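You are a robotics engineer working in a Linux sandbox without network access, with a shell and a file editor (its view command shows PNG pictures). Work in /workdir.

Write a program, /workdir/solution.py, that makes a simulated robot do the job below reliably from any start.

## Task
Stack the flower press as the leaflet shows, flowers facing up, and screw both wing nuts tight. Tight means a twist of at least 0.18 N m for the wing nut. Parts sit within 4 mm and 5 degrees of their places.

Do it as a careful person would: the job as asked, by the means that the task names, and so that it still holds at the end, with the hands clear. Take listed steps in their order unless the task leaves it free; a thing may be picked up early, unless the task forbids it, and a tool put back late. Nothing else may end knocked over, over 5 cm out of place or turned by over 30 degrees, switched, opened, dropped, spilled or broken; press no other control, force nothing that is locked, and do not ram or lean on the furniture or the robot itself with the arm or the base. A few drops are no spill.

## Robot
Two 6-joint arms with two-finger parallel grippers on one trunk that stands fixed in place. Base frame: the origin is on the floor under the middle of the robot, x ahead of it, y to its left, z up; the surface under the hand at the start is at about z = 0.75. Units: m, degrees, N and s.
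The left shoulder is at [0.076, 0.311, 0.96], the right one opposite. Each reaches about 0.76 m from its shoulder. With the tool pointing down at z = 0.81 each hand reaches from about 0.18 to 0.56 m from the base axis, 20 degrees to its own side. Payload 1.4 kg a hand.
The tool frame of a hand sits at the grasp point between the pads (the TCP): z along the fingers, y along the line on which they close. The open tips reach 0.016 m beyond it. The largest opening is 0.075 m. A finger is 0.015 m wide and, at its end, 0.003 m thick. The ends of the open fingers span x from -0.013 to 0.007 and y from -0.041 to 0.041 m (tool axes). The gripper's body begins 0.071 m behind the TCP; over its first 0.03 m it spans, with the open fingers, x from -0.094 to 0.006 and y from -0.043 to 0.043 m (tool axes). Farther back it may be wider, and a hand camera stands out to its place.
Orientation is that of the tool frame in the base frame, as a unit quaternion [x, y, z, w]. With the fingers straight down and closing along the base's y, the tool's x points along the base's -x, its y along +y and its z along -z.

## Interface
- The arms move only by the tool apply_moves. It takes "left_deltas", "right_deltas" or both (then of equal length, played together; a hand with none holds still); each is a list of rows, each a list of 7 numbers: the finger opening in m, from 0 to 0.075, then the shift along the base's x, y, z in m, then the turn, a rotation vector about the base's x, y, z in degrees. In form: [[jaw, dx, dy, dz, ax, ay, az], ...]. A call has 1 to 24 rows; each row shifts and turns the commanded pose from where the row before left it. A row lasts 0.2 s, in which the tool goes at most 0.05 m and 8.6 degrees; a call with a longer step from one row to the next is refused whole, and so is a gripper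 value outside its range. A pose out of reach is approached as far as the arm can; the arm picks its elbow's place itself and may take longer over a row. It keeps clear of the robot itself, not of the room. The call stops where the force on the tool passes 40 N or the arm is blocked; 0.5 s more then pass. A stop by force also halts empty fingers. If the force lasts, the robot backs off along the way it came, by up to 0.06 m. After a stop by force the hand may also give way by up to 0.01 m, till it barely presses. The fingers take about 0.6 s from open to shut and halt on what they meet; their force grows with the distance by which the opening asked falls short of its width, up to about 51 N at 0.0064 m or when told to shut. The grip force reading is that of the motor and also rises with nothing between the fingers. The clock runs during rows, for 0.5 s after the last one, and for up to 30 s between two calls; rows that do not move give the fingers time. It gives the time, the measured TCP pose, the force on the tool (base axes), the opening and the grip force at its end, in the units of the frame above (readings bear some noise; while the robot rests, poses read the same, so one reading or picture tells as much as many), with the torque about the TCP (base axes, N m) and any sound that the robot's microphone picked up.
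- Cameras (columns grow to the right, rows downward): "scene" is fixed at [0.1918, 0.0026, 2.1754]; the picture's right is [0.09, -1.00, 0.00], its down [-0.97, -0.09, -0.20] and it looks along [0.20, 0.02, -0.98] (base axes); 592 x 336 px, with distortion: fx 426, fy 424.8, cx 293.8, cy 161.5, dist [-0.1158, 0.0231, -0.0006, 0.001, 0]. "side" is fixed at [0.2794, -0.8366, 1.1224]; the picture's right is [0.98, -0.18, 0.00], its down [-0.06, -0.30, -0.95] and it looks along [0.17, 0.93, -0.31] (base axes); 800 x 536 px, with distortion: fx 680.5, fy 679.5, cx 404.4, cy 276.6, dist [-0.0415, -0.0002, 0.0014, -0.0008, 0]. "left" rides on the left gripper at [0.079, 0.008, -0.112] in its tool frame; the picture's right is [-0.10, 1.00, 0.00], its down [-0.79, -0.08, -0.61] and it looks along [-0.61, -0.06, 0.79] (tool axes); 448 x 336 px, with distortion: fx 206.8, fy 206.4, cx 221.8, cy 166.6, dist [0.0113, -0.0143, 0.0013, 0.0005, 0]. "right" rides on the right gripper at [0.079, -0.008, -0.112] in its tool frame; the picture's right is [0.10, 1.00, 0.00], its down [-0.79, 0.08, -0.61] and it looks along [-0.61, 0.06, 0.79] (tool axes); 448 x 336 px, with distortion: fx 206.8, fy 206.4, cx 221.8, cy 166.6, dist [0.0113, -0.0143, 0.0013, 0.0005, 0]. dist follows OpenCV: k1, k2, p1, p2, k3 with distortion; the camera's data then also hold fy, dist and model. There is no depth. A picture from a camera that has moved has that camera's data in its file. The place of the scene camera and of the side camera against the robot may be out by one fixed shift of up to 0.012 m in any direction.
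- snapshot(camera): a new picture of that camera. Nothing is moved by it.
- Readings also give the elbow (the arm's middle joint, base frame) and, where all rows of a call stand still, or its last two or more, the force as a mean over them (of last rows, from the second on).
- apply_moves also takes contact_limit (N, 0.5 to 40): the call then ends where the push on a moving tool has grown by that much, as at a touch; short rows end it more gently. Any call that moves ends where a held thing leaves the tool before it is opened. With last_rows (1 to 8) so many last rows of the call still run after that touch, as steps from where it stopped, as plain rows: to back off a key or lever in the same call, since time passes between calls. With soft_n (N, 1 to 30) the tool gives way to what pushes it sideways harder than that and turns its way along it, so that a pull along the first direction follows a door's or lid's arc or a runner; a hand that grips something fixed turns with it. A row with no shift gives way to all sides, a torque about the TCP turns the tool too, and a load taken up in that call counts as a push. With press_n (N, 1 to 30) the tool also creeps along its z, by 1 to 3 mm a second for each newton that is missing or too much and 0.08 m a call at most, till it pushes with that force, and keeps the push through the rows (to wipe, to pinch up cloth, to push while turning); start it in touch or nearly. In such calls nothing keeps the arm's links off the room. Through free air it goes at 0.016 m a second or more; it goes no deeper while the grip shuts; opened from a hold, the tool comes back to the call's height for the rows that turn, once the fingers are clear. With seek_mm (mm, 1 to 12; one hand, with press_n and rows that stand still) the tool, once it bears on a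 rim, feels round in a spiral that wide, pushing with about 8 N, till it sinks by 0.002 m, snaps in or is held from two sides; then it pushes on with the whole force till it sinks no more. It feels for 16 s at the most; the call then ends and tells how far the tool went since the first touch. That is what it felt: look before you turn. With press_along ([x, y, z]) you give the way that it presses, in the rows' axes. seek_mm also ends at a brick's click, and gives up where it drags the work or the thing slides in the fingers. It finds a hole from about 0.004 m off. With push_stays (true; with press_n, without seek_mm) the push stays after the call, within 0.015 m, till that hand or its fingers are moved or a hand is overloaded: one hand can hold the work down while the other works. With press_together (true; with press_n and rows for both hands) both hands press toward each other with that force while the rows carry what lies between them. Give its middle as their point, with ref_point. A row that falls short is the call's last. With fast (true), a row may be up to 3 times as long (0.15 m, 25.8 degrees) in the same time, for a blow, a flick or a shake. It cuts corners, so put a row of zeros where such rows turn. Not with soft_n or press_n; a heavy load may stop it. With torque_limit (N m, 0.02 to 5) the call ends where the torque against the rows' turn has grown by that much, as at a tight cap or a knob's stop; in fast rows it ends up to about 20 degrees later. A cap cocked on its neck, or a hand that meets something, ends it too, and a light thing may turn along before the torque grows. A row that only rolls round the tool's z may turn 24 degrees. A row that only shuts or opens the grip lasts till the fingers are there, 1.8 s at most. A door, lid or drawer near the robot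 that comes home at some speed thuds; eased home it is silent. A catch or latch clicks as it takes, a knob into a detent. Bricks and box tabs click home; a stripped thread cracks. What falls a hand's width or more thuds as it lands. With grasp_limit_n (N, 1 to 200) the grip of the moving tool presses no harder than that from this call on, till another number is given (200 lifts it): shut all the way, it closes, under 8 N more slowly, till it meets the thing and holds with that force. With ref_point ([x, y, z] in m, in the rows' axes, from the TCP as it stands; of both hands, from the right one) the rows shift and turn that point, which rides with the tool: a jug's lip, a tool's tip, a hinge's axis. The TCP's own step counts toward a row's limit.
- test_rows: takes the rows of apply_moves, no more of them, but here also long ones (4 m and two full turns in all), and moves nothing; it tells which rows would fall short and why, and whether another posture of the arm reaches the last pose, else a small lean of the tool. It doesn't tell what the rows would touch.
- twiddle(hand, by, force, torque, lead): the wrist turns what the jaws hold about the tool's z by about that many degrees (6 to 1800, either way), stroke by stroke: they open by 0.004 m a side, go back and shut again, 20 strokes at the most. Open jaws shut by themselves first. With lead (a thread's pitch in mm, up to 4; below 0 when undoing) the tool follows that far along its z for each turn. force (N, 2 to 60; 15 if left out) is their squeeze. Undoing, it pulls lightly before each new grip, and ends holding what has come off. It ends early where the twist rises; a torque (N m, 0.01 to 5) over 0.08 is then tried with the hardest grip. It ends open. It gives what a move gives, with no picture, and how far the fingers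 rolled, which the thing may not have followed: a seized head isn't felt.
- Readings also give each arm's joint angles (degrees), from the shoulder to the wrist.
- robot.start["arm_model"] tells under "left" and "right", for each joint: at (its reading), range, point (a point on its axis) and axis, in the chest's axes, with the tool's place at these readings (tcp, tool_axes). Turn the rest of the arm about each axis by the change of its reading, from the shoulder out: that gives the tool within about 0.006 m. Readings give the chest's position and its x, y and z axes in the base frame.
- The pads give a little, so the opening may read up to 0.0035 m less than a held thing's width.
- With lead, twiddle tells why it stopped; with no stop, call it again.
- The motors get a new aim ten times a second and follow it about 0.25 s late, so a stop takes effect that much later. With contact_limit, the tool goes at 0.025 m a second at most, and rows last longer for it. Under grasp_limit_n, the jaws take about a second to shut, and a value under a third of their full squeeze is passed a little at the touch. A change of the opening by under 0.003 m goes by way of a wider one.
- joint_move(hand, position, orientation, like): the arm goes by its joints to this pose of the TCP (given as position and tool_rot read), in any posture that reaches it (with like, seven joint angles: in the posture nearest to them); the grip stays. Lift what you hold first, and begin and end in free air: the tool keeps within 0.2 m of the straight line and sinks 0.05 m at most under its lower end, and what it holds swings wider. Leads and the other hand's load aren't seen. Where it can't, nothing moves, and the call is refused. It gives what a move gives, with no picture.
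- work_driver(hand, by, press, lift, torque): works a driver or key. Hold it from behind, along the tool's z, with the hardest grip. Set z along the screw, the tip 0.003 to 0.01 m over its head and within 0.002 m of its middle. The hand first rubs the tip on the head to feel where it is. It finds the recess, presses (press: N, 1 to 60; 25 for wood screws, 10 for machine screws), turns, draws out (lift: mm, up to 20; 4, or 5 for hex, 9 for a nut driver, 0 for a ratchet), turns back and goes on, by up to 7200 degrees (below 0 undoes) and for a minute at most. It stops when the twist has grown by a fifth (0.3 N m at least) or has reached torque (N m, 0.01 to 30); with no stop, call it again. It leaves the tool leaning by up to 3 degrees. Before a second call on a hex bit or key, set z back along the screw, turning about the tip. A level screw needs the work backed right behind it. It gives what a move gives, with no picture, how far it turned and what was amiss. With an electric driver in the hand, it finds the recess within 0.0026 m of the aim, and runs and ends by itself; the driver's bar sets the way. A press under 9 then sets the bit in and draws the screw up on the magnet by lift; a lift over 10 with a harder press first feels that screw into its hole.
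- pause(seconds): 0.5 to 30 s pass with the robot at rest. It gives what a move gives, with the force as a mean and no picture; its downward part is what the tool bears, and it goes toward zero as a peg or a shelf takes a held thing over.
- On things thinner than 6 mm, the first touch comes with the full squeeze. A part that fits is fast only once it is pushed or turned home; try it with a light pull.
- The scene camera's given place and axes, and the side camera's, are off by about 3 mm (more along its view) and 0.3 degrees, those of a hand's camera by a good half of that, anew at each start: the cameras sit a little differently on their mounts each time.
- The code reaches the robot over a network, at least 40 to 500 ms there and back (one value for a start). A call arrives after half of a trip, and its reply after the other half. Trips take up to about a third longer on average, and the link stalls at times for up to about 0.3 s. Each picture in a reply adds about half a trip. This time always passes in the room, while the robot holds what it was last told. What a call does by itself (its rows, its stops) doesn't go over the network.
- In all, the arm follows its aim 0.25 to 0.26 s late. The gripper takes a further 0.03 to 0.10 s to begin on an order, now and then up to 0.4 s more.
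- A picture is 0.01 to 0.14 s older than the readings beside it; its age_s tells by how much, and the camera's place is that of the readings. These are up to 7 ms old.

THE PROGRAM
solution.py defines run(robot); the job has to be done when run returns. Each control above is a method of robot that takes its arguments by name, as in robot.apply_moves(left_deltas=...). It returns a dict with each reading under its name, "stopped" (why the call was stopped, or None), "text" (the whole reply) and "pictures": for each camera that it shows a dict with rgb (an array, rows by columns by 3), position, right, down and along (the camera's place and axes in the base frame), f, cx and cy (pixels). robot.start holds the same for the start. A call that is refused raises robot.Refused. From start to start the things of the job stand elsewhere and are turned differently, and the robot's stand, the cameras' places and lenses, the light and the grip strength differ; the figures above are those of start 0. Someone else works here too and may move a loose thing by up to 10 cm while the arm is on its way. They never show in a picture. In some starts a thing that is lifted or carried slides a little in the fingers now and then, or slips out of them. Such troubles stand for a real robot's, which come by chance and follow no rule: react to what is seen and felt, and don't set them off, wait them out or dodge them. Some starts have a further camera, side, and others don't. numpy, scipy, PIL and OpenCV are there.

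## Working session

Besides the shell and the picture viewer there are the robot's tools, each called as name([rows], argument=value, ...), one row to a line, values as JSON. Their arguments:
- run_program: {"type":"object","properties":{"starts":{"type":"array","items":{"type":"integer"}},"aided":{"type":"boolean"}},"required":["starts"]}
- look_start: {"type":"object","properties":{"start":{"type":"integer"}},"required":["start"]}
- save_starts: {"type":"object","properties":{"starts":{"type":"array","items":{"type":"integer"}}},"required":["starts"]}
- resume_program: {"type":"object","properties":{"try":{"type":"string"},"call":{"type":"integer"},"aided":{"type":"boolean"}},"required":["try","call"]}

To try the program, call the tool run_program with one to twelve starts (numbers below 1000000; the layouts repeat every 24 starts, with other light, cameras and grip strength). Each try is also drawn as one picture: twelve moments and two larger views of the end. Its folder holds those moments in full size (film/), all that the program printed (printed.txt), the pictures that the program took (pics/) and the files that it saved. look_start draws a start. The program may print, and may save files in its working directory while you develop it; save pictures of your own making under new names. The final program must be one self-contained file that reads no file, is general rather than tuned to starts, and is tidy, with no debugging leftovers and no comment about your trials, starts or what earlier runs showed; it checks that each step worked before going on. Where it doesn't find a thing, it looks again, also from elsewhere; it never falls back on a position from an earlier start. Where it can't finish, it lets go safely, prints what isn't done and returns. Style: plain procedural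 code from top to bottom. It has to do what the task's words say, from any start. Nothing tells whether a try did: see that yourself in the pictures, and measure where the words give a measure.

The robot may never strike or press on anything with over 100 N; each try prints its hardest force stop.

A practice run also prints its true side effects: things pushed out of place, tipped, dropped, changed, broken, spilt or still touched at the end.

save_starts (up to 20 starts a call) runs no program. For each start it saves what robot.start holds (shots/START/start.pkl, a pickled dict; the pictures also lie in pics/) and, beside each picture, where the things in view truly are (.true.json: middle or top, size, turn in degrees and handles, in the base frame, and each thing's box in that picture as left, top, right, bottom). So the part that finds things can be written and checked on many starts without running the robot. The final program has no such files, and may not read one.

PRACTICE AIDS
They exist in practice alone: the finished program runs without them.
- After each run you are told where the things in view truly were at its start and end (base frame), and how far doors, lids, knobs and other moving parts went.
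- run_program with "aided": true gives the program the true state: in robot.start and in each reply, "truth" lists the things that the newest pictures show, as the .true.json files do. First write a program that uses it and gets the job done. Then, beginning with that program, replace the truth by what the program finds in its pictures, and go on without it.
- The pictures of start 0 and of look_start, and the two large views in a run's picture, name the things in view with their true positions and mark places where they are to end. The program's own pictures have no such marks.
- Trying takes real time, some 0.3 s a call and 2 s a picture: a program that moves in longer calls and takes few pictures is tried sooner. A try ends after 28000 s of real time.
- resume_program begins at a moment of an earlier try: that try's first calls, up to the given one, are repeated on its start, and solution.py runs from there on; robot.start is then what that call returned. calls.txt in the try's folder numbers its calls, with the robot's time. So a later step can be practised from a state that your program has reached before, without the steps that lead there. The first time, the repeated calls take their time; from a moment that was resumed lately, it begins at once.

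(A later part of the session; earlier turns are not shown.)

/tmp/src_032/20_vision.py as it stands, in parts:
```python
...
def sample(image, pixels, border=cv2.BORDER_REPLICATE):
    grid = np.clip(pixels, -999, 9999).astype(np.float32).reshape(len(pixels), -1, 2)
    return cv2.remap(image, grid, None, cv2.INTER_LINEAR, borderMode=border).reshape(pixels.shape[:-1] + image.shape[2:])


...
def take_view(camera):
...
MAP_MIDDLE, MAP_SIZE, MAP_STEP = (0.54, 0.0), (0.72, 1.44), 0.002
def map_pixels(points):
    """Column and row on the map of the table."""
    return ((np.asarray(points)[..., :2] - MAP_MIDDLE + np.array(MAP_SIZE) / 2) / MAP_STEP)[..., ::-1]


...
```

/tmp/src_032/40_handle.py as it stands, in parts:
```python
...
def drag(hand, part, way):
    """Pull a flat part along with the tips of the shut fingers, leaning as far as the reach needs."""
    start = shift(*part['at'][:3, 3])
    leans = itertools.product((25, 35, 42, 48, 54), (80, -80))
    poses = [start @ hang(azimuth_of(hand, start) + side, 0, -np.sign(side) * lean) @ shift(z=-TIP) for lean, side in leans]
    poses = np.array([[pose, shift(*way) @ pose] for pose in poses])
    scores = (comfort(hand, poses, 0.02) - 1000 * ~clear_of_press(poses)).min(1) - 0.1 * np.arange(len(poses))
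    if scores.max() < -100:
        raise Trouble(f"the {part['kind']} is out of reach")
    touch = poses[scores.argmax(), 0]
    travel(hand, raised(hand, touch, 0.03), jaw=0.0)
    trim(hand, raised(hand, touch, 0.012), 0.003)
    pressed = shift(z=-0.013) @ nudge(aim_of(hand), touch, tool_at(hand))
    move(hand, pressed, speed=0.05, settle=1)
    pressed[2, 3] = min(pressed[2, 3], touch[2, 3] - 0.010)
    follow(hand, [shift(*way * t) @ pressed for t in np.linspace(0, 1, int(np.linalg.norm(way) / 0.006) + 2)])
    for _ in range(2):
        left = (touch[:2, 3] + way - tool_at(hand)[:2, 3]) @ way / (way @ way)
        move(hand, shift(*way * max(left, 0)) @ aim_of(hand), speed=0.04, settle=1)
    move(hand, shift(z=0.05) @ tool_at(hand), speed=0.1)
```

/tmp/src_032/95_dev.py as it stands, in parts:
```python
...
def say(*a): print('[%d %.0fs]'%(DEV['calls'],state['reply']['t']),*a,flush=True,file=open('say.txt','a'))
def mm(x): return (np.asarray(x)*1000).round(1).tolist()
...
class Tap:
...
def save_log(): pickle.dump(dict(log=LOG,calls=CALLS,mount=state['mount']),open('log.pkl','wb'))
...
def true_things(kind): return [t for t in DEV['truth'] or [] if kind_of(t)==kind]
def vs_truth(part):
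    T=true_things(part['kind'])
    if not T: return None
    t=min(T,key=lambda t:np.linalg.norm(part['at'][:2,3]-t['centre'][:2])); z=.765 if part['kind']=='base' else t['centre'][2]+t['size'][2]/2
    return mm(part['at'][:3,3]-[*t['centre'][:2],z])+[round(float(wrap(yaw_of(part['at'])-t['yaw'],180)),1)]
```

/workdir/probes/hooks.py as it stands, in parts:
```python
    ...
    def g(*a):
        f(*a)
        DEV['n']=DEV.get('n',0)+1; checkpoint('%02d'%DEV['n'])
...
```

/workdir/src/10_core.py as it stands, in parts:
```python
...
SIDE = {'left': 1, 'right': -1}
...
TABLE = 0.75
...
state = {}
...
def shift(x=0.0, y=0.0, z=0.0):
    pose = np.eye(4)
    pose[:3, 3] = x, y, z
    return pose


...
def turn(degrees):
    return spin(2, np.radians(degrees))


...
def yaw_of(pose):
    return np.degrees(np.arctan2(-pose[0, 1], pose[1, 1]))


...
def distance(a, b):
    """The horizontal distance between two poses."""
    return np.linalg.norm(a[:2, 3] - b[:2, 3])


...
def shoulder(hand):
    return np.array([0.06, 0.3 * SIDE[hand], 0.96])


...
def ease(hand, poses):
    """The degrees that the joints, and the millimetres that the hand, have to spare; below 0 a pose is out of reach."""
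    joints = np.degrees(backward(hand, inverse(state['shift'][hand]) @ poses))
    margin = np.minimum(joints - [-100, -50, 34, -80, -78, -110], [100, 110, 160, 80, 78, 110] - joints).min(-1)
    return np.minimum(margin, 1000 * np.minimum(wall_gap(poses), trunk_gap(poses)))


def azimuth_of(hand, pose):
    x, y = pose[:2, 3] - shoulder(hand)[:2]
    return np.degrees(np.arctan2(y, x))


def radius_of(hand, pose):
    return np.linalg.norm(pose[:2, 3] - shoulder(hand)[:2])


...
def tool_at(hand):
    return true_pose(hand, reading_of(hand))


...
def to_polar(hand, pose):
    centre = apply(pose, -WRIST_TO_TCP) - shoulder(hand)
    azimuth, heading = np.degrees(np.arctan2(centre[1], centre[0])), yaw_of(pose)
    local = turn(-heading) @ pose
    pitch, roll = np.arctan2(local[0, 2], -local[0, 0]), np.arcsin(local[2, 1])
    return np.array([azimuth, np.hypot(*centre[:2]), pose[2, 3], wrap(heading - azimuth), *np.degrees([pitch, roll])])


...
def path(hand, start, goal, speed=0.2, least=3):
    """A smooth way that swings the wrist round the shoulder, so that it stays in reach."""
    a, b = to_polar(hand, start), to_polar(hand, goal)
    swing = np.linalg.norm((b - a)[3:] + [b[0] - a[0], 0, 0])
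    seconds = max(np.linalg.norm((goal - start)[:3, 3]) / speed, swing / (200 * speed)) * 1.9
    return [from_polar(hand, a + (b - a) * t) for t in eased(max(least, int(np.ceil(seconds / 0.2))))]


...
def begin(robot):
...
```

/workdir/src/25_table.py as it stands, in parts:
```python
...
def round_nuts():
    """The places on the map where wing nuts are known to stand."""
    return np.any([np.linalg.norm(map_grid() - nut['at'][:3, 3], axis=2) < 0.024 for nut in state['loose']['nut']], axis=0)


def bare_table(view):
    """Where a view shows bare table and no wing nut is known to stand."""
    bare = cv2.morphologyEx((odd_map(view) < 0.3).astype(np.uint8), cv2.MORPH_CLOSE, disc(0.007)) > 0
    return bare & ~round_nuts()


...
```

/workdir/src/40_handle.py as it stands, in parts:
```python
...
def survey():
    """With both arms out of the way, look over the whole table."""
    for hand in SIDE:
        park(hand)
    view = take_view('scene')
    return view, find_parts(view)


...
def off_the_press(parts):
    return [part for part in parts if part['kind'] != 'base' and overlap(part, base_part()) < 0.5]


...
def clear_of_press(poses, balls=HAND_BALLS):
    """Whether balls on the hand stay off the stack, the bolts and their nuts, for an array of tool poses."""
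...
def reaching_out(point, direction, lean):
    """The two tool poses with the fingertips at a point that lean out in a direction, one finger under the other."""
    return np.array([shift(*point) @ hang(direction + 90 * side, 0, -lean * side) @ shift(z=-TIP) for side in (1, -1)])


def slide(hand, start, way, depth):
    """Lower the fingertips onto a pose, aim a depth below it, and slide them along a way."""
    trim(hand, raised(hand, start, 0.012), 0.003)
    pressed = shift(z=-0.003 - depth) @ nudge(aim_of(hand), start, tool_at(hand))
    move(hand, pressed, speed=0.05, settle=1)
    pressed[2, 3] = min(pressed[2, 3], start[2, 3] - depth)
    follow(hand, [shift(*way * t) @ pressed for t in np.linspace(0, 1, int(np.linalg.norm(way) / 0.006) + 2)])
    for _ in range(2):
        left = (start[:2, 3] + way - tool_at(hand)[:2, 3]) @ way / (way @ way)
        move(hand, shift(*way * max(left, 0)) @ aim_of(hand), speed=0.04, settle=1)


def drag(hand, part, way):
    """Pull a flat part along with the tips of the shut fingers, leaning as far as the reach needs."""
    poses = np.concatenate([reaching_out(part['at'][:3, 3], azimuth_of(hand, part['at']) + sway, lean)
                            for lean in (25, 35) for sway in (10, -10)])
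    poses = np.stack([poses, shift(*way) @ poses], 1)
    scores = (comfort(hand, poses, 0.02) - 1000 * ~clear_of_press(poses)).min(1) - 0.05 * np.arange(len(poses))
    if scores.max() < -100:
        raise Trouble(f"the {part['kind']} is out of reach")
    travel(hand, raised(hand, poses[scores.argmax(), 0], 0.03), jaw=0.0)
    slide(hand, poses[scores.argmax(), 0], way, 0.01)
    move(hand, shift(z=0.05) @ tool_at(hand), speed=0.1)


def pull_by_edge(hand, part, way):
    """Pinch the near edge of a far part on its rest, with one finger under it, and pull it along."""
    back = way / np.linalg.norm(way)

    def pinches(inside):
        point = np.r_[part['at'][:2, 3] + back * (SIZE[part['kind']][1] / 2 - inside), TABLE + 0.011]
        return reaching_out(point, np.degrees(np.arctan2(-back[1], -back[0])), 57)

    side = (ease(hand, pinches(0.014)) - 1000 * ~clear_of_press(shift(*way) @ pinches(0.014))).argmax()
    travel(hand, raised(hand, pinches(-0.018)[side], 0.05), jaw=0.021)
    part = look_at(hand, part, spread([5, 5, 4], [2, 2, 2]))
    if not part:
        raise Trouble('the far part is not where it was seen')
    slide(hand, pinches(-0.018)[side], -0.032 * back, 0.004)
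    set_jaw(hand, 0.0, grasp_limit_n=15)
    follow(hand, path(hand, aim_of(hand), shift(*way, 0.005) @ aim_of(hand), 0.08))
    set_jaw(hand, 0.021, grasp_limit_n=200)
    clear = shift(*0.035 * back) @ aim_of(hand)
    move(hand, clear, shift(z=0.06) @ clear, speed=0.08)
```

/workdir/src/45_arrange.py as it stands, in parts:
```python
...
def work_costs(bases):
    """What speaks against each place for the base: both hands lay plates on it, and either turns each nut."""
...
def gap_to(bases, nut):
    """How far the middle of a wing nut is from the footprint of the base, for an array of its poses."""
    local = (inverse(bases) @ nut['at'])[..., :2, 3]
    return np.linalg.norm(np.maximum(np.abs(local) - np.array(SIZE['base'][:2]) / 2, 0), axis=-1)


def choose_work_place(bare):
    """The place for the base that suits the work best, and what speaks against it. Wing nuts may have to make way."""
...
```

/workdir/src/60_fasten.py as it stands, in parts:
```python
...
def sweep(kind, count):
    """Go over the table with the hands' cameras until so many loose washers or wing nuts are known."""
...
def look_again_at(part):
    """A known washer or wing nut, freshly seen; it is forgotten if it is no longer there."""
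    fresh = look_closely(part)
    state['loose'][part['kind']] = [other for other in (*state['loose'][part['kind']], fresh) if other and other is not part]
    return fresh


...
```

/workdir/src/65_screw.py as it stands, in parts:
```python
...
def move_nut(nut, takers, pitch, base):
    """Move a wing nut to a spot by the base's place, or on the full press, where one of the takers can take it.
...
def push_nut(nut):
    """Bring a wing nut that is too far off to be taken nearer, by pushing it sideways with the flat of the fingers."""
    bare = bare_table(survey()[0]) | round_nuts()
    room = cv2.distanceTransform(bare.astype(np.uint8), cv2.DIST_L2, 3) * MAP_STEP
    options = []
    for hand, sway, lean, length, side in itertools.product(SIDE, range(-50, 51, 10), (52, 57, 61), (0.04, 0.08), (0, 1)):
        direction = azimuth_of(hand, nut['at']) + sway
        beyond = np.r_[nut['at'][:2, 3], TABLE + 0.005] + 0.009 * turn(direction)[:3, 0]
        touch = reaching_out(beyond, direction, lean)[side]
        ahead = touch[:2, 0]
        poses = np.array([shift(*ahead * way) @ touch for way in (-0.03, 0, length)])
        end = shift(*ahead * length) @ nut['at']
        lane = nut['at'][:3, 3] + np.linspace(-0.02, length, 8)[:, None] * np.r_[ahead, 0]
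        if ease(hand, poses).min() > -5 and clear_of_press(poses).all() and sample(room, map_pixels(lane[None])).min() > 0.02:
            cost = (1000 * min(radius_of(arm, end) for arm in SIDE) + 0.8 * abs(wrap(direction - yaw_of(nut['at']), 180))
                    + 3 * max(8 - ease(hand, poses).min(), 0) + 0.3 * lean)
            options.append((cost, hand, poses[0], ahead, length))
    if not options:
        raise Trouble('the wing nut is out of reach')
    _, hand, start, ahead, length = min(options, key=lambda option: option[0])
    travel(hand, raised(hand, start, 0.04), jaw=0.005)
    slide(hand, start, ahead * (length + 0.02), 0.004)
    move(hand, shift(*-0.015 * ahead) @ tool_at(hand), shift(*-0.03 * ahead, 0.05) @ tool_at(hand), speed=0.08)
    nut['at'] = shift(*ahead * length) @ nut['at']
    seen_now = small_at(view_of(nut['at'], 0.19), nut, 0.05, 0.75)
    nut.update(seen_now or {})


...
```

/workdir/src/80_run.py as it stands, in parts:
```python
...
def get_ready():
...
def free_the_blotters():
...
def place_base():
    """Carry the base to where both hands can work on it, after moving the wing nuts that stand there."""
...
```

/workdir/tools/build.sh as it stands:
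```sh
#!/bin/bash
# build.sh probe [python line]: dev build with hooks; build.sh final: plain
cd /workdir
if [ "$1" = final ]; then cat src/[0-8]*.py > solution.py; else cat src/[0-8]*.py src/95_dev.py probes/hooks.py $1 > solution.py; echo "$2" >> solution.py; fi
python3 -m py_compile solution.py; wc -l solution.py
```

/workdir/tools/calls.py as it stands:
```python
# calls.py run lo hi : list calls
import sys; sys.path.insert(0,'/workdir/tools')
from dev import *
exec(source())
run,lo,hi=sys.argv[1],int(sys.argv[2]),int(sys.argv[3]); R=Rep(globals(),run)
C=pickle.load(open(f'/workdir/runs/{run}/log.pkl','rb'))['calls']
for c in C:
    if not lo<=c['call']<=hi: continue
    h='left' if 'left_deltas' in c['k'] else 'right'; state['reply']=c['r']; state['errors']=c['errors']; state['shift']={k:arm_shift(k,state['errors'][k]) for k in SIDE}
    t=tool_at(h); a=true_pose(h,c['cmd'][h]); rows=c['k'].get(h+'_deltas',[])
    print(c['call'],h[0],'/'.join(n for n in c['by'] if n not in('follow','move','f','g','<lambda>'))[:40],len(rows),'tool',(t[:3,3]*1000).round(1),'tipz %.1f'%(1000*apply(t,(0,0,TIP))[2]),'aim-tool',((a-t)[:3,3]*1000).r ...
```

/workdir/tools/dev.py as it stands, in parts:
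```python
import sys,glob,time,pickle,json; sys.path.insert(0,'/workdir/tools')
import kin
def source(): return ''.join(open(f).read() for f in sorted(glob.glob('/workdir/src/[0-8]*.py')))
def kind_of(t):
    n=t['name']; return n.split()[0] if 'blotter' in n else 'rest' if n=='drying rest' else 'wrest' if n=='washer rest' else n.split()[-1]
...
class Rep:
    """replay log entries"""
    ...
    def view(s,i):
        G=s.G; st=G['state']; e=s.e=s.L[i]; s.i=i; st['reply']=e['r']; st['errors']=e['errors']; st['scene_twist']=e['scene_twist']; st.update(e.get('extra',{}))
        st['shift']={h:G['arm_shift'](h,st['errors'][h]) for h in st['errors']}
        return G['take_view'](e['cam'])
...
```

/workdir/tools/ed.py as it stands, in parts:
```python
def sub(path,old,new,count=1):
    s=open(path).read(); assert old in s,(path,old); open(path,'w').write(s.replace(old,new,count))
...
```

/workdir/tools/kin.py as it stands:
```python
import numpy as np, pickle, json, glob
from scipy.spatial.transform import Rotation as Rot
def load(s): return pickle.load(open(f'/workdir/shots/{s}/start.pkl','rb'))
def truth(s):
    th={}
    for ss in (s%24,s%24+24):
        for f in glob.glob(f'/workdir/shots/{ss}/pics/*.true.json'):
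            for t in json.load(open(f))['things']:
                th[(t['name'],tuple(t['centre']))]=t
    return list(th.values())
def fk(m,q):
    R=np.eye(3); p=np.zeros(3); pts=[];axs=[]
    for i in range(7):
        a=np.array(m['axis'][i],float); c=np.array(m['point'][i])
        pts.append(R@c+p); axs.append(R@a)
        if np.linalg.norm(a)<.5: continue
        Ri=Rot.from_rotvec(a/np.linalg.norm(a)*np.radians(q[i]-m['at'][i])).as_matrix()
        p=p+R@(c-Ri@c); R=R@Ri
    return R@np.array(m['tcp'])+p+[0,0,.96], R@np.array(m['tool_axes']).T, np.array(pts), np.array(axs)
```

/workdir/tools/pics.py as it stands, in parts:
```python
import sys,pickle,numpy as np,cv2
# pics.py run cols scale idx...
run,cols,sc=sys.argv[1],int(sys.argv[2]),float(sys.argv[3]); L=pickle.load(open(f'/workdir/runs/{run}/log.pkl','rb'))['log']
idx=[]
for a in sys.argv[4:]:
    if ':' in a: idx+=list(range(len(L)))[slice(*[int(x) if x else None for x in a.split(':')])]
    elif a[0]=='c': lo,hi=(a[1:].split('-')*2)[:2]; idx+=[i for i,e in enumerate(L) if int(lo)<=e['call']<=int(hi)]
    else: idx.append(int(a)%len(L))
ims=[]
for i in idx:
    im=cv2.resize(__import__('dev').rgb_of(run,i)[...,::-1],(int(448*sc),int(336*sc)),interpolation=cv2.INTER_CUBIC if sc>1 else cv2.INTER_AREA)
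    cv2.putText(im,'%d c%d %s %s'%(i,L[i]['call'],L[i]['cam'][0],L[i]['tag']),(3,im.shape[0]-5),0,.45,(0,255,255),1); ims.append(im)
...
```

```bash
cd /workdir; cat > /tmp/e2.py <<'E'
import sys; sys.path.insert(0,'/workdir/tools')
from ed import *
H,S='src/40_handle.py','src/65_screw.py'
sub(H,'''def slide(hand, start, way, depth):
    """Lower the fingertips onto a pose, aim a depth below it, and slide them along a way."""''','''def slide(hand, start, way):
    """Lower the fingertips onto a pose, and slide them along a way with a light push."""''')
sub(H,"shift(z=-0.003 - depth)","shift(z=-0.013)")
sub(H,"start[2, 3] - depth)","start[2, 3] - 0.01)")
sub(H,"way, 0.01)\n","way)\n")
sub(H,"-0.032 * back, 0.004)","-0.032 * back)")
sub(S,"(length + 0.02), 0.004)","(length + 0.02))")
E
python3 /tmp/e2.py; cat > tools/plan2.py <<'E'
import sys; sys.path.insert(0,'/workdir/tools')
from dev import *
exec(source())
for run in sys.argv[1:]:
    R=Rep(globals(),run); D=pickle.load(open(f'/workdir/runs/{run}/log.pkl','rb'))
    ck=sorted(glob.glob(f'runs/{run}/ck_*.pkl'))
    I=[i for i,e in enumerate(R.L) if e['cam']=='scene' and e['extra']['base'] is not None and not e['extra']['stack'] and len(e['extra']['loose']['nut'])>0]
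    b0=R.L[I[0]]['extra']['base']; I=[i for i in I if distance(R.L[i]['extra']['base'],b0)<.01]
    v=R.view(I[min(len(I)-1,3)]); t=time.time(); g,c=choose_work_place(bare_table(v))
    print(run,g[:2,3].round(3),round(yaw_of(g)),'cost %.1f work %.1f now %.1f'%(c,work_costs(g[None])[0],work_costs(b0[None])[0]),[round(float(gap_to(g,n)),3) for n in state['loose']['nut']],'%.1fs'%(time.time()-t))
E
python3 tools/plan2.py 031_start0 030_start{1,2,3,4,5} 032_start{30,31,32,33,34,35,36,37,38,39,40,41}
```

```text
Traceback (most recent call last):
  File "/workdir/tools/plan2.py", line 5, in <module>
    R=Rep(globals(),run); D=pickle.load(open(f'/workdir/runs/{run}/log.pkl','rb'))
  File "/workdir/tools/dev.py", line 21, in __init__
    s.G=G; s.run=run; d=pickle.load(open(f'/workdir/runs/{run}/log.pkl','rb')); s.L=d['log']; s.start=kin.load(0); G['begin'](s); G['state']['mount']=d['mount']
                                    ~~~~^^^^^^^^^^^^^^^^^^^^^^^^^^^^^^^^^^^^^
FileNotFoundError: [Errno 2] No such file or directory: '/workdir/runs/031_start0/log.pkl'
```

```bash
cd /workdir; ls runs/0[23]*/log.pkl | tr '\n' ' ' | sed 's/runs.//g; s/.log.pkl//g'; echo; python3 tools/plan2.py 030_start{0,1,2,3,4,5} 032_start{30,31,32,33,34,35,36,37,38,39,40,41}
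```

```text
020_start2 021_start1 021_start10 021_start12 021_start15 021_start4 021_start5 021_start6 021_start7 021_start8 021_start9 022_start2 023_start16 023_start2 023_start7 024_start1 024_start2 024_start3 024_start4 024_start5 024_start6 025_start1 025_start2 025_start3 025_start4 026_start1 026_start2 026_start4 027_start1 028_start1 028_start2 029_start1 029_start2 030_start0 030_start1 030_start2 030_start3 030_start4 030_start5 032_start30 032_start31 032_start32 032_start33 032_start34 032_start35 032_start36 032_start37 032_start38 032_start39 032_start40 032_start41 
030_start0 [0.48  0.032] 96 cost 32.6 work 13.0 now 1334.9 [0.055, 0.0] 1.2s
030_start1 [0.366 0.08 ] 90 cost 5.8 work 0.0 now 1099.9 [0.233, 0.054] 0.8s
030_start2 [0.474 0.056] 78 cost 15.5 work 9.7 now 1060.4 [0.117] 1.0s
030_start3 [0.48  0.192] 78 cost 12.2 work 7.5 now 2196.4 [0.127, 0.049] 1.4s
030_start4 [ 0.366 -0.176] 90 cost 21.4 work 8.3 now 1289.1 [0.091, 0.194] 1.5s
030_start5 [0.426 0.04 ] 102 cost 6.6 work 1.3 now 1186.7 [0.053, 0.33] 1.4s
032_start30 [0.456 0.04 ] 78 cost 1.8 work 0.6 now 21.5 [0.053, 0.13] 1.4s
032_start31 [ 0.438 -0.024] 96 cost 5.1 work 0.0 now 1288.4 [0.066, 0.092] 1.2s
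032_start32 [0.48  0.016] 78 cost 42.0 work 19.2 now 2211.3 [0.0, 0.22] 1.0s
032_start33 [ 0.444 -0.032] 90 cost 1.2 work 0.0 now 40.2 [0.079, 0.126] 2.3s
032_start34 [0.42  0.144] 66 cost 27.6 work 2.4 now 2206.9 [0.04, 0.0] 1.7s
032_start35 [0.318 0.024] 90 cost 4.8 work 0.0 now 27.2 [0.268, 0.059] 2.5s
032_start36 [0.462 0.   ] 90 cost 2.3 work 0.0 now 1068.3 [0.143, 0.176] 1.2s
032_start37 [ 0.414 -0.168] 90 cost 16.1 work 4.8 now 2255.4 [0.063, 0.043] 1.4s
032_start38 [ 0.48  -0.024] 84 cost 26.3 work 15.2 now 1316.6 [0.149, 0.049] 1.4s
032_start39 [ 0.408 -0.04 ] 72 cost 19.6 work 0.0 now 1284.6 [0.232, 0.0] 1.7s
032_start40 [0.48  0.152] 72 cost 6.9 work 4.9 now 40.3 [0.056, 0.05] 2.3s
032_start41 [ 0.396 -0.008] 66 cost 1.5 work 0.0 now 1094.6 [0.239, 0.124] 2.4s
```

```bash
cd /workdir; cat > probes/far.py <<'E'
_pe=pull_by_edge
def pull_by_edge(hand,part,way):
    say('edge',vs_truth(part),mm(way)); _pe(hand,part,way)
_sj=set_jaw
def set_jaw(hand,opening,**k):
    w=_sj(hand,opening,**k)
    if k: take_view(hand); say('jaw',opening,w,[(t['centre'],t['yaw']) for t in true_things('yellow')])
    return w
_sl=slide
def slide(hand,start,way):
    take_view(hand); _sl(hand,start,way); take_view(hand); say('slid',hand,to_polar(hand,start)[3:].round(),mm(way),'miss',mm(tool_at(hand)[:3,3]-start[:3,3]-[*way,0]))
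def run(robot):
    begin(Tap(robot)); DEV['most']=0
    try:
        get_ready(); sweep('nut',2); free_the_blotters(); place_base()
        say('base',mm(state['base'][:2,3]),yaw_of(state['base']),[mm(n['at'][:2,3]) for n in state['loose']['nut']])
        for _ in range(2):
            parts=off_the_press(survey()[1]); y=next(p for p in parts if p['kind']=='yellow'); say('yellow r %.3f'%radius_of('right',y['at']),round(yaw_of(y['at'])))
            if radius_of('right',y['at'])<.635 or _: break
            across=y['at'][:2,1]*np.sign(y['at'][:2,1]@(shoulder('right')[:2]-y['at'][:2,3]))
            pull_by_edge('right',y,across*.06)
        for _ in range(6):
            far=[n for n in state['loose']['nut'] if min(radius_of(h,n['at']) for h in SIDE)>.64]
            if not far: break
            nut=look_again_at(far[0]); say('far nut',nut and [round(radius_of(h,nut['at']),3) for h in SIDE])
            if not move_nut(nut,SIDE,0,state['base']): push_nut(nut)
        survey()
    except Trouble as e: say('TROUBLE',e)
    finally: save_log()
E
tools/build.sh probes/far.py
```

```text
2281 solution.py
```

run_program(starts=[32,36,37,38], aided=true)

```text
start 32: the program ran to its end; ended at 418 s after 176 calls; force stops 0; side effects: none; picture: runs/033_start32/film.png
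truly, at the start (base frame, m): press base middle [0.604, 0.035, 0.778], turned -87.0 degrees; corrugated spacer middle [0.407, 0.251, 0.763], turned -85.0 degrees; pink flower blotter middle [0.574, -0.213, 0.763], turned -83.0 degrees; corrugated spacer middle [0.494, 0.259, 0.763], turned -85.0 degrees; yellow flower blotter middle [0.747, -0.192, 0.763], turned -83.0 degrees; corrugated spacer middle [0.58, 0.267, 0.763], turned -85.0 degrees; blue flower blotter middle [0.488, -0.224, 0.763], turned -83.0 degrees; corrugated spacer middle [0.667, 0.276, 0.763], turned -85.0 degrees; press board middle [0.487, -0.209, 0.77], turned -109.0 degrees; washer middle [0.4, 0.104, 0.764], turned -71.0 degrees; washer middle [0.417, 0.055, 0.764], turned -71.0 degrees; wing nut middle [0.745, 0.022, 0.758], turned 161.0 degrees; wing nut middle [0.485, 0.014, 0.758], turned 68.0 degrees; drying rest middle [0.537, 0.263, 0.756], turned -85.0 degrees
truly, at the end (base frame, m): press base middle [0.485, 0.015, 0.778], turned -97.0 degrees; corrugated spacer middle [0.407, 0.251, 0.763], turned -85.0 degrees; pink flower blotter middle [0.555, -0.218, 0.763], turned -70.0 degrees; corrugated spacer middle [0.494, 0.259, 0.763], turned -85.0 degrees; yellow flower blotter middle [0.769, -0.187, 0.763], turned -84.0 degrees; corrugated spacer middle [0.58, 0.267, 0.763], turned -85.0 degrees; blue flower blotter middle [0.496, -0.22, 0.763], turned -70.0 degrees; corrugated spacer middle [0.667, 0.276, 0.763], turned -85.0 degrees; press board middle [0.534, -0.446, 0.756], turned 180.0 degrees; washer middle [0.4, 0.104, 0.764], turned -71.0 degrees; washer middle [0.417, 0.055, 0.764], turned -71.0 degrees; wing nut middle [0.745, 0.022, 0.758], turned 161.0 degrees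; wing nut middle [0.396, -0.139, 0.758], turned -4.0 degrees

start 36: the program ran to its end; ended at 371 s after 142 calls; force stops 0; side effects: none; picture: runs/033_start36/film.png
truly, at the start (base frame, m): press base middle [0.514, 0.024, 0.778], turned -126.0 degrees; corrugated spacer middle [0.38, 0.368, 0.763], turned -95.0 degrees; pink flower blotter middle [0.457, -0.244, 0.763], turned -81.0 degrees; corrugated spacer middle [0.466, 0.36, 0.763], turned -95.0 degrees; yellow flower blotter middle [0.629, -0.218, 0.763], turned -81.0 degrees; corrugated spacer middle [0.553, 0.351, 0.763], turned -95.0 degrees; blue flower blotter middle [0.371, -0.257, 0.763], turned -81.0 degrees; corrugated spacer middle [0.639, 0.343, 0.763], turned -95.0 degrees; press board middle [0.607, -0.267, 0.77], turned -7.0 degrees; washer middle [0.345, 0.034, 0.764], turned -64.0 degrees; washer middle [0.368, -0.013, 0.764], turned -64.0 degrees; wing nut middle [0.679, -0.012, 0.758], turned -81.0 degrees; wing nut middle [0.626, 0.173, 0.758], turned -134.0 degrees; washer rest middle [0.357, 0.011, 0.756], turned -64.0 degrees; drying rest middle [0.5, -0.238, 0.756], turned -81.0 degrees; drying rest middle [0.51, 0.355, 0.756], turned -95.0 degrees
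truly, at the end (base frame, m): press base middle [0.466, 0.0, 0.778], turned -92.0 degrees; corrugated spacer middle [0.38, 0.368, 0.763], turned -95.0 degrees; pink flower blotter middle [0.457, -0.244, 0.763], turned -82.0 degrees; corrugated spacer middle [0.466, 0.36, 0.763], turned -95.0 degrees; yellow flower blotter middle [0.63, -0.218, 0.763], turned -81.0 degrees; corrugated spacer middle [0.553, 0.351, 0.763], turned -95.0 degrees; blue flower blotter middle [0.371, -0.257, 0.763], turned -81.0 degrees; corrugated spacer middle [0.639, 0.343, 0.763], turned -95.0 degrees; press board middle [0.485, -0.447, 0.756], turned 12.0 degrees; washer middle [0.345, 0.034, 0.764], turned -64.0 degrees; washer middle [0.368, -0.013, 0.764], turned -64.0 degrees; wing nut middle [0.636, -0.083, 0.758], turned -53.0 degrees; wing nut middle [0.626, 0.173, 0.758], turned -134.0 degrees; drying rest middle [0.51, 0.355, 0.756], turned -95.0 degrees

start 37: the program ran to its end; ended at 340 s after 132 calls; force stops 0; side effects: none; picture: runs/033_start37/film.png
truly, at the start (base frame, m): press base middle [0.634, -0.024, 0.778], turned -79.0 degrees; corrugated spacer middle [0.441, 0.224, 0.763], turned -81.0 degrees; pink flower blotter middle [0.614, -0.33, 0.763], turned -111.0 degrees; corrugated spacer middle [0.527, 0.237, 0.763], turned -81.0 degrees; yellow flower blotter middle [0.777, -0.392, 0.763], turned -111.0 degrees; corrugated spacer middle [0.613, 0.25, 0.763], turned -81.0 degrees; blue flower blotter middle [0.533, -0.299, 0.77], turned -111.0 degrees; corrugated spacer middle [0.699, 0.263, 0.763], turned -81.0 degrees; press board middle [0.532, -0.368, 0.769], turned 56.0 degrees; washer middle [0.444, 0.031, 0.764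], turned -117.0 degrees; washer middle [0.421, -0.016, 0.764], turned -117.0 degrees; wing nut middle [0.516, -0.087, 0.758], turned -30.0 degrees; wing nut middle [0.498, -0.147, 0.758], turned 64.0 degrees; washer rest middle [0.433, 0.007, 0.756], turned -117.0 degrees; drying rest middle [0.57, 0.243, 0.756], turned -81.0 degrees
truly, at the end (base frame, m): press base middle [0.416, -0.171, 0.778], turned -89.0 degrees; corrugated spacer middle [0.441, 0.224, 0.763], turned -81.0 degrees; pink flower blotter middle [0.596, -0.323, 0.763], turned -101.0 degrees; corrugated spacer middle [0.527, 0.237, 0.763], turned -81.0 degrees; yellow flower blotter middle [0.799, -0.397, 0.763], turned -112.0 degrees; corrugated spacer middle [0.613, 0.25, 0.763], turned -81.0 degrees; blue flower blotter middle [0.543, -0.298, 0.763], turned -101.0 degrees; corrugated spacer middle [0.699, 0.263, 0.763], turned -81.0 degrees; press board middle [0.549, -0.533, 0.756], turned 18.0 degrees; washer middle [0.444, 0.031, 0.764], turned -117.0 degrees; washer middle [0.421, -0.016, 0.764], turned -117.0 degrees; wing nut middle [0.516, -0.087, 0.758], turned -30.0 degrees; wing nut middle [0.498, -0.147, 0.758], turned 64.0 degrees; drying rest middle [0.57, 0.243, 0.756], turned -81.0 degrees

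start 38: the program ran to its end; ended at 361 s after 145 calls; force stops 0; side effects: none; picture: runs/033_start38/film.png
truly, at the start (base frame, m): press base middle [0.589, -0.072, 0.778], turned -172.0 degrees; corrugated spacer middle [0.455, 0.238, 0.763], turned -111.0 degrees; pink flower blotter middle [0.552, -0.34, 0.763], turned -106.0 degrees; corrugated spacer middle [0.536, 0.206, 0.763], turned -111.0 degrees; yellow flower blotter middle [0.719, -0.388, 0.763], turned -106.0 degrees; corrugated spacer middle [0.617, 0.175, 0.763], turned -111.0 degrees; blue flower blotter middle [0.468, -0.316, 0.763], turned -106.0 degrees; corrugated spacer middle [0.698, 0.143, 0.763], turned -111.0 degrees; press board middle [0.498, -0.387, 0.77], turned -18.0 degrees; washer middle [0.419, 0.026, 0.764], turned -101.0 degrees; washer middle [0.409, -0.025, 0.764], turned -101.0 degrees; wing nut middle [0.648, -0.186, 0.758], turned -119.0 degrees; wing nut middle [0.38, -0.121, 0.758], turned 124.0 degrees; washer rest middle [0.414, 0.0, 0.756], turned -101.0 degrees; drying rest middle [0.594, -0.352, 0.756], turned -106.0 degrees; drying rest middle [0.576, 0.191, 0.756], turned -111.0 degrees
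truly, at the end (base frame, m): press base middle [0.488, -0.054, 0.778], turned -95.0 degrees; corrugated spacer middle [0.455, 0.238, 0.763], turned -111.0 degrees; pink flower blotter middle [0.531, -0.336, 0.763], turned -95.0 degrees; corrugated spacer middle [0.536, 0.206, 0.763], turned -111.0 degrees; yellow flower blotter middle [0.743, -0.394, 0.763], turned -106.0 degrees; corrugated spacer middle [0.617, 0.175, 0.763], turned -111.0 degrees; blue flower blotter middle [0.477, -0.316, 0.763], turned -95.0 degrees; corrugated spacer middle [0.698, 0.143, 0.763], turned -111.0 degrees; press board middle [0.51, -0.507, 0.756], turned -18.0 degrees; washer middle [0.419, 0.026, 0.764], turned -101.0 degrees; washer middle [0.409, -0.025, 0.764], turned -101.0 degrees; wing nut middle [0.648, -0.186, 0.758], turned -119.0 degrees; wing nut middle [0.38, -0.121, 0.758], turned 124.0 degrees
```

```bash
cd /workdir; for s in 32 36 37 38; do echo == $s; grep -v "checkpoint\|^.*small .* nut ('0.9" runs/033_start$s/say.txt | cut -c1-170 | tail -16; done
```

```text
== 32
[71 196s] look right board ('0.97', [0.5, 3.1, 11.0, 0.63, 0.07, 0.2])
[73 203s] look right board ('0.99', [-1.8, -1.2, -0.4, -0.49, -0.14, -0.17])
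[96 253s] pick right [37. 20.  0.]
[107 276s] touch right excess 4.9 lag [1.1, 0.6, 11.7]
[115 287s] width 0.0127
[123 304s] touch right excess -1.0 lag [-1.1, 2.0, 7.6]
[145 345s] base [484.5, 14.7] -96.82925035779557 [[746.0, 21.0], [398.9, -140.0]]
[149 357s] yellow r 0.696 97
[149 357s] edge [0.9, 0.9, 1.0, 0.2] [-59.5, -7.6]
[152 368s] look right yellow ('1.00', [1.8, 4.7, -1.0, -0.48, -0.01, -0.14])
[160 379s] slid right [ 82.   0. -57.] [31.7, 4.0] miss [3.8, 3.4, -2.1]
[162 381s] jaw 0.0 0.0 [([0.769, -0.187, 0.763], -84.0)]
[165 384s] jaw 0.021 0.021 [([0.769, -0.187, 0.763], -84.0)]
[169 397s] yellow r 0.719 96
[172 407s] far nut [np.float64(0.742), np.float64(0.758)]
[176 415s] TROUBLE the wing nut is out of reach
== 36
[73 207s] look right board ('0.96', [3.5, -7.6, 8.8, -0.24, 0.17, 0.46])
[75 211s] look right board ('0.92', [0.1, -0.0, 1.0, 0.22, 0.53, 0.01])
[113 290s] base [467.3, -0.7] 88.20506387705524 [[629.5, 174.0], [678.0, -13.0]]
[116 297s] yellow r 0.576 99
[119 307s] far nut [np.float64(0.693), np.float64(0.682)]
[133 343s] slid left [ 70.   0. -52.] [-60.0, -80.0] miss [5.6, -5.6, -0.9]
== 37
[65 194s] look right board None
[67 201s] look right board ('0.97', [-3.3, 5.9, 12.2, 8.64, -5.47, 3.56])
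[108 289s] base [415.9, -173.5] -89.30438344425802 [[517.5, -86.5], [498.0, -150.0]]
[111 296s] yellow r 0.724 69
[111 296s] edge [0.6, -1.9, 1.0, 0.1] [-56.0, 21.4]
[114 306s] look right yellow ('0.97', [-1.1, 2.3, 0.8, -1.09, 0.23, 0.09])
[122 319s] slid right [ 67.   0. -57.] [29.9, -11.4] miss [6.8, 4.6, 2.0]
[124 321s] jaw 0.0 0.0 [([0.799, -0.397, 0.763], -112.0)]
[127 326s] jaw 0.021 0.0208 [([0.799, -0.397, 0.763], -112.0)]
[131 338s] yellow r 0.746 68
== 38
[81 228s] look right board ('0.97', [-0.6, -5.1, 11.7, 0.86, 0.1, 0.17])
[83 232s] look right board ('1.00', [0.4, -0.0, -0.1, -0.38, -0.19, 0.19])
[121 313s] base [485.7, -55.3] 84.90479212053624 [[647.5, -186.5], [381.0, -120.5]]
[124 320s] yellow r 0.664 74
[124 320s] edge [-0.9, -1.9, 1.0, -0.1] [-57.7, 16.6]
[127 330s] look right yellow ('1.00', [-0.1, -1.8, 0.5, -0.33, 0.48, -0.27])
[135 341s] slid right [ 73.   0. -57.] [30.8, -8.9] miss [6.9, 1.5, 0.1]
[137 344s] jaw 0.0 0.0002 [([0.743, -0.394, 0.763], -106.0)]
[140 347s] jaw 0.021 0.0207 [([0.743, -0.394, 0.763], -106.0)]
[144 359s] yellow r 0.688 75
```

```bash
cd /workdir; python3 tools/calls.py 033_start38 118 145 | cut -c1-170
```

```text
118 r travel/locate_base/carry_base/place_base 24 tool [477.8 -59.2 877. ] tipz 861.6 aim-tool [-0.5  0.8 -3.1] yaw 29.8 [15.3  0.1] w 0.0400 F [1.4, 0.5, 0.9] 
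119 r travel/locate_base/carry_base/place_base 2 tool [477.7 -59.2 876.9] tipz 861.5 aim-tool [-0.4  0.8 -3. ] yaw 29.8 [15.3  0.1] w 0.0400 F [1.7, -0.1, 0.5] 
121 l checkpoint/run/<module>/_run_code 3 tool [225.9 411.1 990.7] tipz 974.7 aim-tool [-1.4  1.2 -0.7] yaw 10.1 [ 0.4 -0.2] w 0.0748 F [0.3, 0.7, 0.0] 
122 r travel/park/survey/run/<module> 24 tool [ 179.6 -463.8  989.4] tipz 973.4 aim-tool [-3.5  2.   0.6] yaw -29.9 [0.5 0.3] w 0.0400 F [0.6, -1.2, 0.3] 
123 r travel/park/survey/run/<module> 2 tool [ 178.5 -463.6  990. ] tipz 974.0 aim-tool [-2.4  1.7 -0. ] yaw -29.9 [0.5 0.2] w 0.0400 F [1.0, -0.6, 0.6] 
125 r travel/pull_by_edge/pull_by_edge/run/<mo 24 tool [ 640.7 -396.6  867.8] tipz 858.6 aim-tool [ 20.3  23.2 -48.1] yaw 68.8 [  0.5 -54.6] w 0.0210 F [-4.7, -0.3, 0.2] 
126 r travel/pull_by_edge/pull_by_edge/run/<mo 10 tool [ 660.4 -373.6  823.8] tipz 815.1 aim-tool [ 0.6  0.2 -4.1] yaw 73.3 [  0.3 -57.1] w 0.0210 F [-0.4, 0.9, 0.4] 
129 r steer/trim/slide/slide/pull_by_edge 5 tool [ 661.3 -373.6  789.1] tipz 780.4 aim-tool [ 1.6 -0.2 -3.1] yaw 73.6 [  0.2 -56.8] w 0.0210 F [-0.4, -0.6, 1.6] 
130 r steer/trim/slide/slide/pull_by_edge 4 tool [ 662.5 -374.4  783.2] tipz 774.5 aim-tool [ 1.4  0.3 -3.1] yaw 74.0 [ -0.1 -57.1] w 0.0210 F [-0.7, 0.6, 0.3] 
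131 r slide/slide/pull_by_edge/pull_by_edge/ru 7 tool [ 668.  -373.4  770.1] tipz 761.8 aim-tool [ -3.9  -0.3 -16.5] yaw 73.4 [  0.4 -59. ] w 0.0208 F [-2.6, 0.7, 2.9] 
132 r slide/slide/pull_by_edge/pull_by_edge/ru 7 tool [ 700.3 -381.3  769.5] tipz 761.3 aim-tool [ -5.4  -1.3 -15.9] yaw 73.2 [  1.  -59.2] w 0.0208 F [-4.0, -0.2, 2.6] 
133 r slide/slide/pull_by_edge/pull_by_edge/ru 4 tool [ 700.4 -381.3  769.8] tipz 761.6 aim-tool [ -5.5  -1.3 -16.2] yaw 73.2 [  1.  -59.2] w 0.0208 F [-3.3, 0.8, 2.1] 
134 r slide/slide/pull_by_edge/pull_by_edge/ru 4 tool [ 700.4 -381.3  769.8] tipz 761.6 aim-tool [ -5.5  -1.3 -16.2] yaw 73.2 [  1.  -59.2] w 0.0208 F [-2.3, 0.1, 2.4] 
136 r set_jaw/set_jaw/pull_by_edge/pull_by_edg 1 tool [ 697.5 -381.8  761.2] tipz 752.7 aim-tool [-2.7 -0.8 -7.5] yaw 73.8 [  0.5 -58.2] w 0.0002 F [-1.9, 0.0, 0.3] 
138 r pull_by_edge/pull_by_edge/run/<module>/_ 8 tool [ 640.7 -367.4  763.4] tipz 754.9 aim-tool [-3.5  1.5 -4.8] yaw 73.6 [  0.8 -58. ] w 0.0002 F [2.1, -0.9, 0.2] 
139 r set_jaw/set_jaw/pull_by_edge/pull_by_edg 1 tool [ 644.1 -368.4  770.4] tipz 762.3 aim-tool [ -6.9   2.4 -11.8] yaw 73.7 [  0.3 -59.9] w 0.0207 F [1.6, -0.5, -0.5] 
141 r pull_by_edge/pull_by_edge/run/<module>/_ 13 tool [ 603.3 -356.9  816.7] tipz 808.0 aim-tool [0.2 0.6 1.9] yaw 74.5 [ -0.4 -57. ] w 0.0209 F [1.2, -0.4, -0.7] 
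142 r travel/park/survey/run/<module> 24 tool [ 205.2 -488.6  971.7] tipz 955.8 aim-tool [-29.   26.7  18.3] yaw -15.8 [-0.3 -7.6] w 0.0209 F [-0.6, -0.2, 0.1] 
143 r travel/park/survey/run/<module> 9 tool [ 176.3 -463.6  990.8] tipz 974.8 aim-tool [-0.2  1.7 -0.8] yaw -29.8 [ 0.3 -0.2] w 0.0209 F [0.2, 1.0, -0.6] 
```

```bash
cd /workdir; python3 tools/pics.py 033_start38 2 1.4 c127-140 && python3 - <<'E'
import cv2
im=cv2.imread('view/a.png'); print(im.shape); cv2.imwrite('view/a.png',im[:940])
E
```

```text
(1410, 1254, 3)
```

View /workdir/view/a.png

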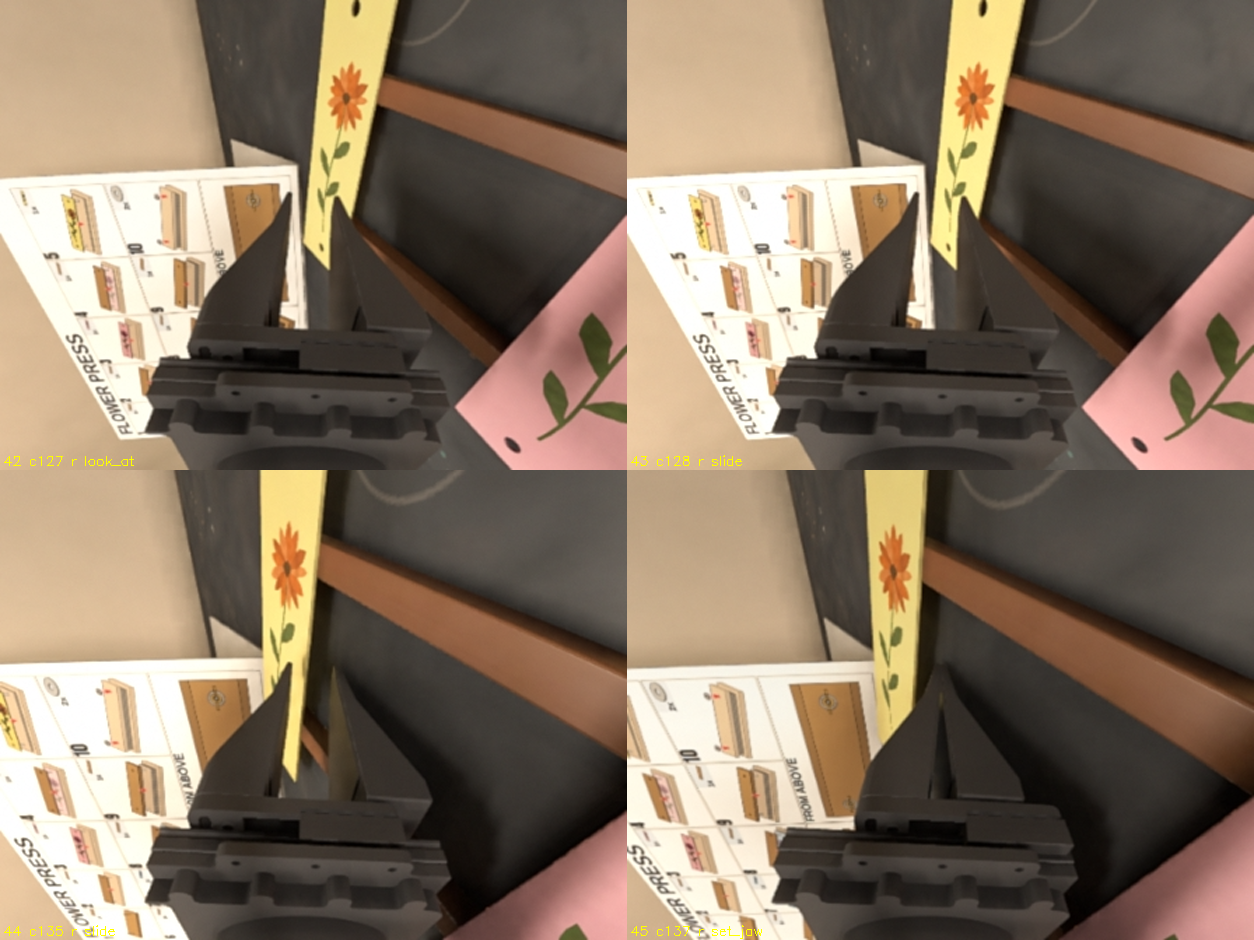

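```bash
cd /workdir; python3 - <<'E'
import pickle,sys
sys.path.insert(0,'tools')
from dev import kind_of
for run in ('033_start38','033_start37'):
    L=pickle.load(open(f'runs/{run}/log.pkl','rb'))['log']
    for e in L[-8:]:
        print(e['call'],e['tag'],[(kind_of(t),t['centre'][:2],t['yaw']) for t in e['truth'] if kind_of(t) in('rest','pink','blue','yellow') and t['centre'][1]<0])
E
python3 - <<'E'
import sys; sys.path.insert(0,'/workdir/tools')
from dev import *
exec(source())
R=Rep(globals(),'033_start32'); v=R.view(len(R.L)-1); nut=[n for n in state['loose']['nut'] if n['at'][0,3]>.7][0]
print(v['camera'],nut['at'][:3,3],yaw_of(nut['at']))
bare=bare_table(v)|round_nuts(); room=cv2.distanceTransform(bare.astype(np.uint8),cv2.DIST_L2,3)*MAP_STEP
for hand in SIDE:
  print(hand,state['shift'][hand][:3,3].round(4))
  for lean in (57,61,65):
    for side in (0,1):
      o=[]
      for sway in (-10,0,10):
        d=azimuth_of(hand,nut['at'])+sway; t=reaching_out(np.r_[nut['at'][:2,3],TABLE+.005]+.009*turn(d)[:3,0],d,lean)[side]; a=t[:2,0]
        P=np.array([shift(*a*w)@t for w in(-.03,0,.04,.08)]); lane=nut['at'][:3,3]+np.linspace(-.02,.08,8)[:,None]*np.r_[a,0]
        o.append((ease(hand,P).round().tolist(),bool(clear_of_press(P).all()),round(float(sample(room,map_pixels(lane[None])).min()),3)))
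      print(' ',lean,side,o)
E
```

```text
124 survey [('pink', [0.552, -0.34], -106.0), ('yellow', [0.719, -0.388], -106.0), ('blue', [0.468, -0.316], -106.0)]
127 look_at [('pink', [0.552, -0.34], -106.0), ('yellow', [0.719, -0.388], -106.0), ('blue', [0.468, -0.316], -106.0), ('rest', [0.594, -0.352], -106.0)]
128 slide [('pink', [0.552, -0.34], -106.0), ('yellow', [0.719, -0.388], -106.0), ('blue', [0.468, -0.316], -106.0), ('rest', [0.594, -0.352], -106.0)]
135 slide [('pink', [0.578, -0.344], -107.0), ('yellow', [0.743, -0.394], -106.0), ('blue', [0.494, -0.319], -107.0), ('rest', [0.619, -0.357], -107.0)]
137 set_jaw [('pink', [0.578, -0.344], -107.0), ('yellow', [0.743, -0.394], -106.0), ('blue', [0.494, -0.319], -107.0), ('rest', [0.619, -0.357], -107.0)]
140 set_jaw [('pink', [0.549, -0.342], -94.0), ('yellow', [0.743, -0.394], -106.0), ('blue', [0.488, -0.318], -99.0), ('rest', [0.619, -0.357], -107.0)]
144 survey [('pink', [0.531, -0.336], -95.0), ('yellow', [0.743, -0.394], -106.0), ('blue', [0.477, -0.316], -95.0)]
145 survey [('pink', [0.531, -0.336], -95.0), ('yellow', [0.743, -0.394], -106.0), ('blue', [0.477, -0.316], -95.0)]
111 survey [('pink', [0.614, -0.33], -111.0), ('yellow', [0.777, -0.392], -111.0), ('blue', [0.533, -0.299], -111.0)]
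114 look_at [('pink', [0.614, -0.33], -111.0), ('yellow', [0.777, -0.392], -111.0), ('blue', [0.533, -0.299], -111.0), ('rest', [0.655, -0.345], -111.0)]
115 slide [('pink', [0.614, -0.33], -111.0), ('yellow', [0.777, -0.392], -111.0), ('blue', [0.533, -0.299], -111.0), ('rest', [0.655, -0.345], -111.0)]
122 slide [('pink', [0.637, -0.333], -112.0), ('yellow', [0.799, -0.397], -112.0), ('blue', [0.556, -0.301], -112.0), ('rest', [0.677, -0.349], -112.0)]
124 set_jaw [('pink', [0.637, -0.333], -112.0), ('yellow', [0.799, -0.397], -112.0), ('blue', [0.556, -0.301], -112.0), ('rest', [0.677, -0.349], -112.0)]
127 set_jaw [('pink', [0.612, -0.33], -99.0), ('yellow', [0.799, -0.397], -112.0), ('blue', [0.551, -0.3], -106.0), ('rest', [0.677, -0.349], -112.0)]
131 survey [('pink', [0.596, -0.323], -101.0), ('yellow', [0.799, -0.397], -112.0), ('blue', [0.543, -0.298], -101.0)]
132 survey [('pink', [0.596, -0.323], -101.0), ('yellow', [0.799, -0.397], -112.0), ('blue', [0.543, -0.298], -101.0)]
scene [0.747  0.0205 0.758 ] 162.0
left [-0.0021  0.0011 -0.0009]
  57 0 [([-20.0, -20.0, -20.0, -20.0], True, 0.048), ([-20.0, -20.0, -20.0, -20.0], True, 0.039), ([-8.0, -20.0, -20.0, -20.0], True, 0.03)]
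  57 1 [([-9.0, -20.0, -20.0, -20.0], True, 0.016), ([-20.0, -20.0, -20.0, -20.0], True, 0.028), ([-20.0, -20.0, -20.0, -20.0], True, 0.04)]
  61 0 [([-20.0, -20.0, -20.0, -5.0], True, 0.048), ([-20.0, -20.0, -13.0, -20.0], True, 0.039), ([2.0, -3.0, -20.0, -20.0], True, 0.03)]
  61 1 [([2.0, -3.0, -20.0, -20.0], False, 0.016), ([-20.0, -20.0, -13.0, -19.0], True, 0.028), ([-20.0, -20.0, -20.0, -5.0], True, 0.04)]
  65 0 [([-20.0, -20.0, -9.0, 2.0], False, 0.048), ([-11.0, -5.0, -2.0, -4.0], False, 0.039), ([7.0, 4.0, -6.0, -20.0], False, 0.03)]
  65 1 [([7.0, 4.0, -6.0, -20.0], False, 0.016), ([-11.0, -5.0, -2.0, -4.0], False, 0.028), ([-20.0, -20.0, -9.0, 2.0], False, 0.04)]
right [-0.0061 -0.0056  0.0011]
  57 0 [([-20.0, -20.0, -20.0, -20.0], True, 0.023), ([-20.0, -20.0, -20.0, -20.0], True, 0.027), ([-20.0, -20.0, -20.0, -20.0], True, 0.016)]
  57 1 [([-20.0, -20.0, -20.0, -20.0], True, 0.053), ([-20.0, -20.0, -20.0, -20.0], True, 0.05), ([-20.0, -20.0, -20.0, -20.0], True, 0.047)]
  61 0 [([-20.0, -20.0, -20.0, -20.0], True, 0.023), ([-20.0, -20.0, -20.0, -20.0], True, 0.027), ([-20.0, -20.0, -20.0, -20.0], True, 0.016)]
  61 1 [([-20.0, -20.0, -20.0, -20.0], True, 0.053), ([-20.0, -20.0, -20.0, -20.0], True, 0.05), ([-20.0, -20.0, -20.0, -20.0], True, 0.047)]
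  65 0 [([-20.0, -20.0, -20.0, -20.0], False, 0.023), ([-20.0, -20.0, -20.0, -20.0], False, 0.027), ([-20.0, -20.0, -20.0, -20.0], False, 0.016)]
  65 1 [([-20.0, -20.0, -20.0, -20.0], False, 0.053), ([-20.0, -20.0, -20.0, -20.0], False, 0.05), ([-20.0, -20.0, -20.0, -20.0], True, 0.047)]
```

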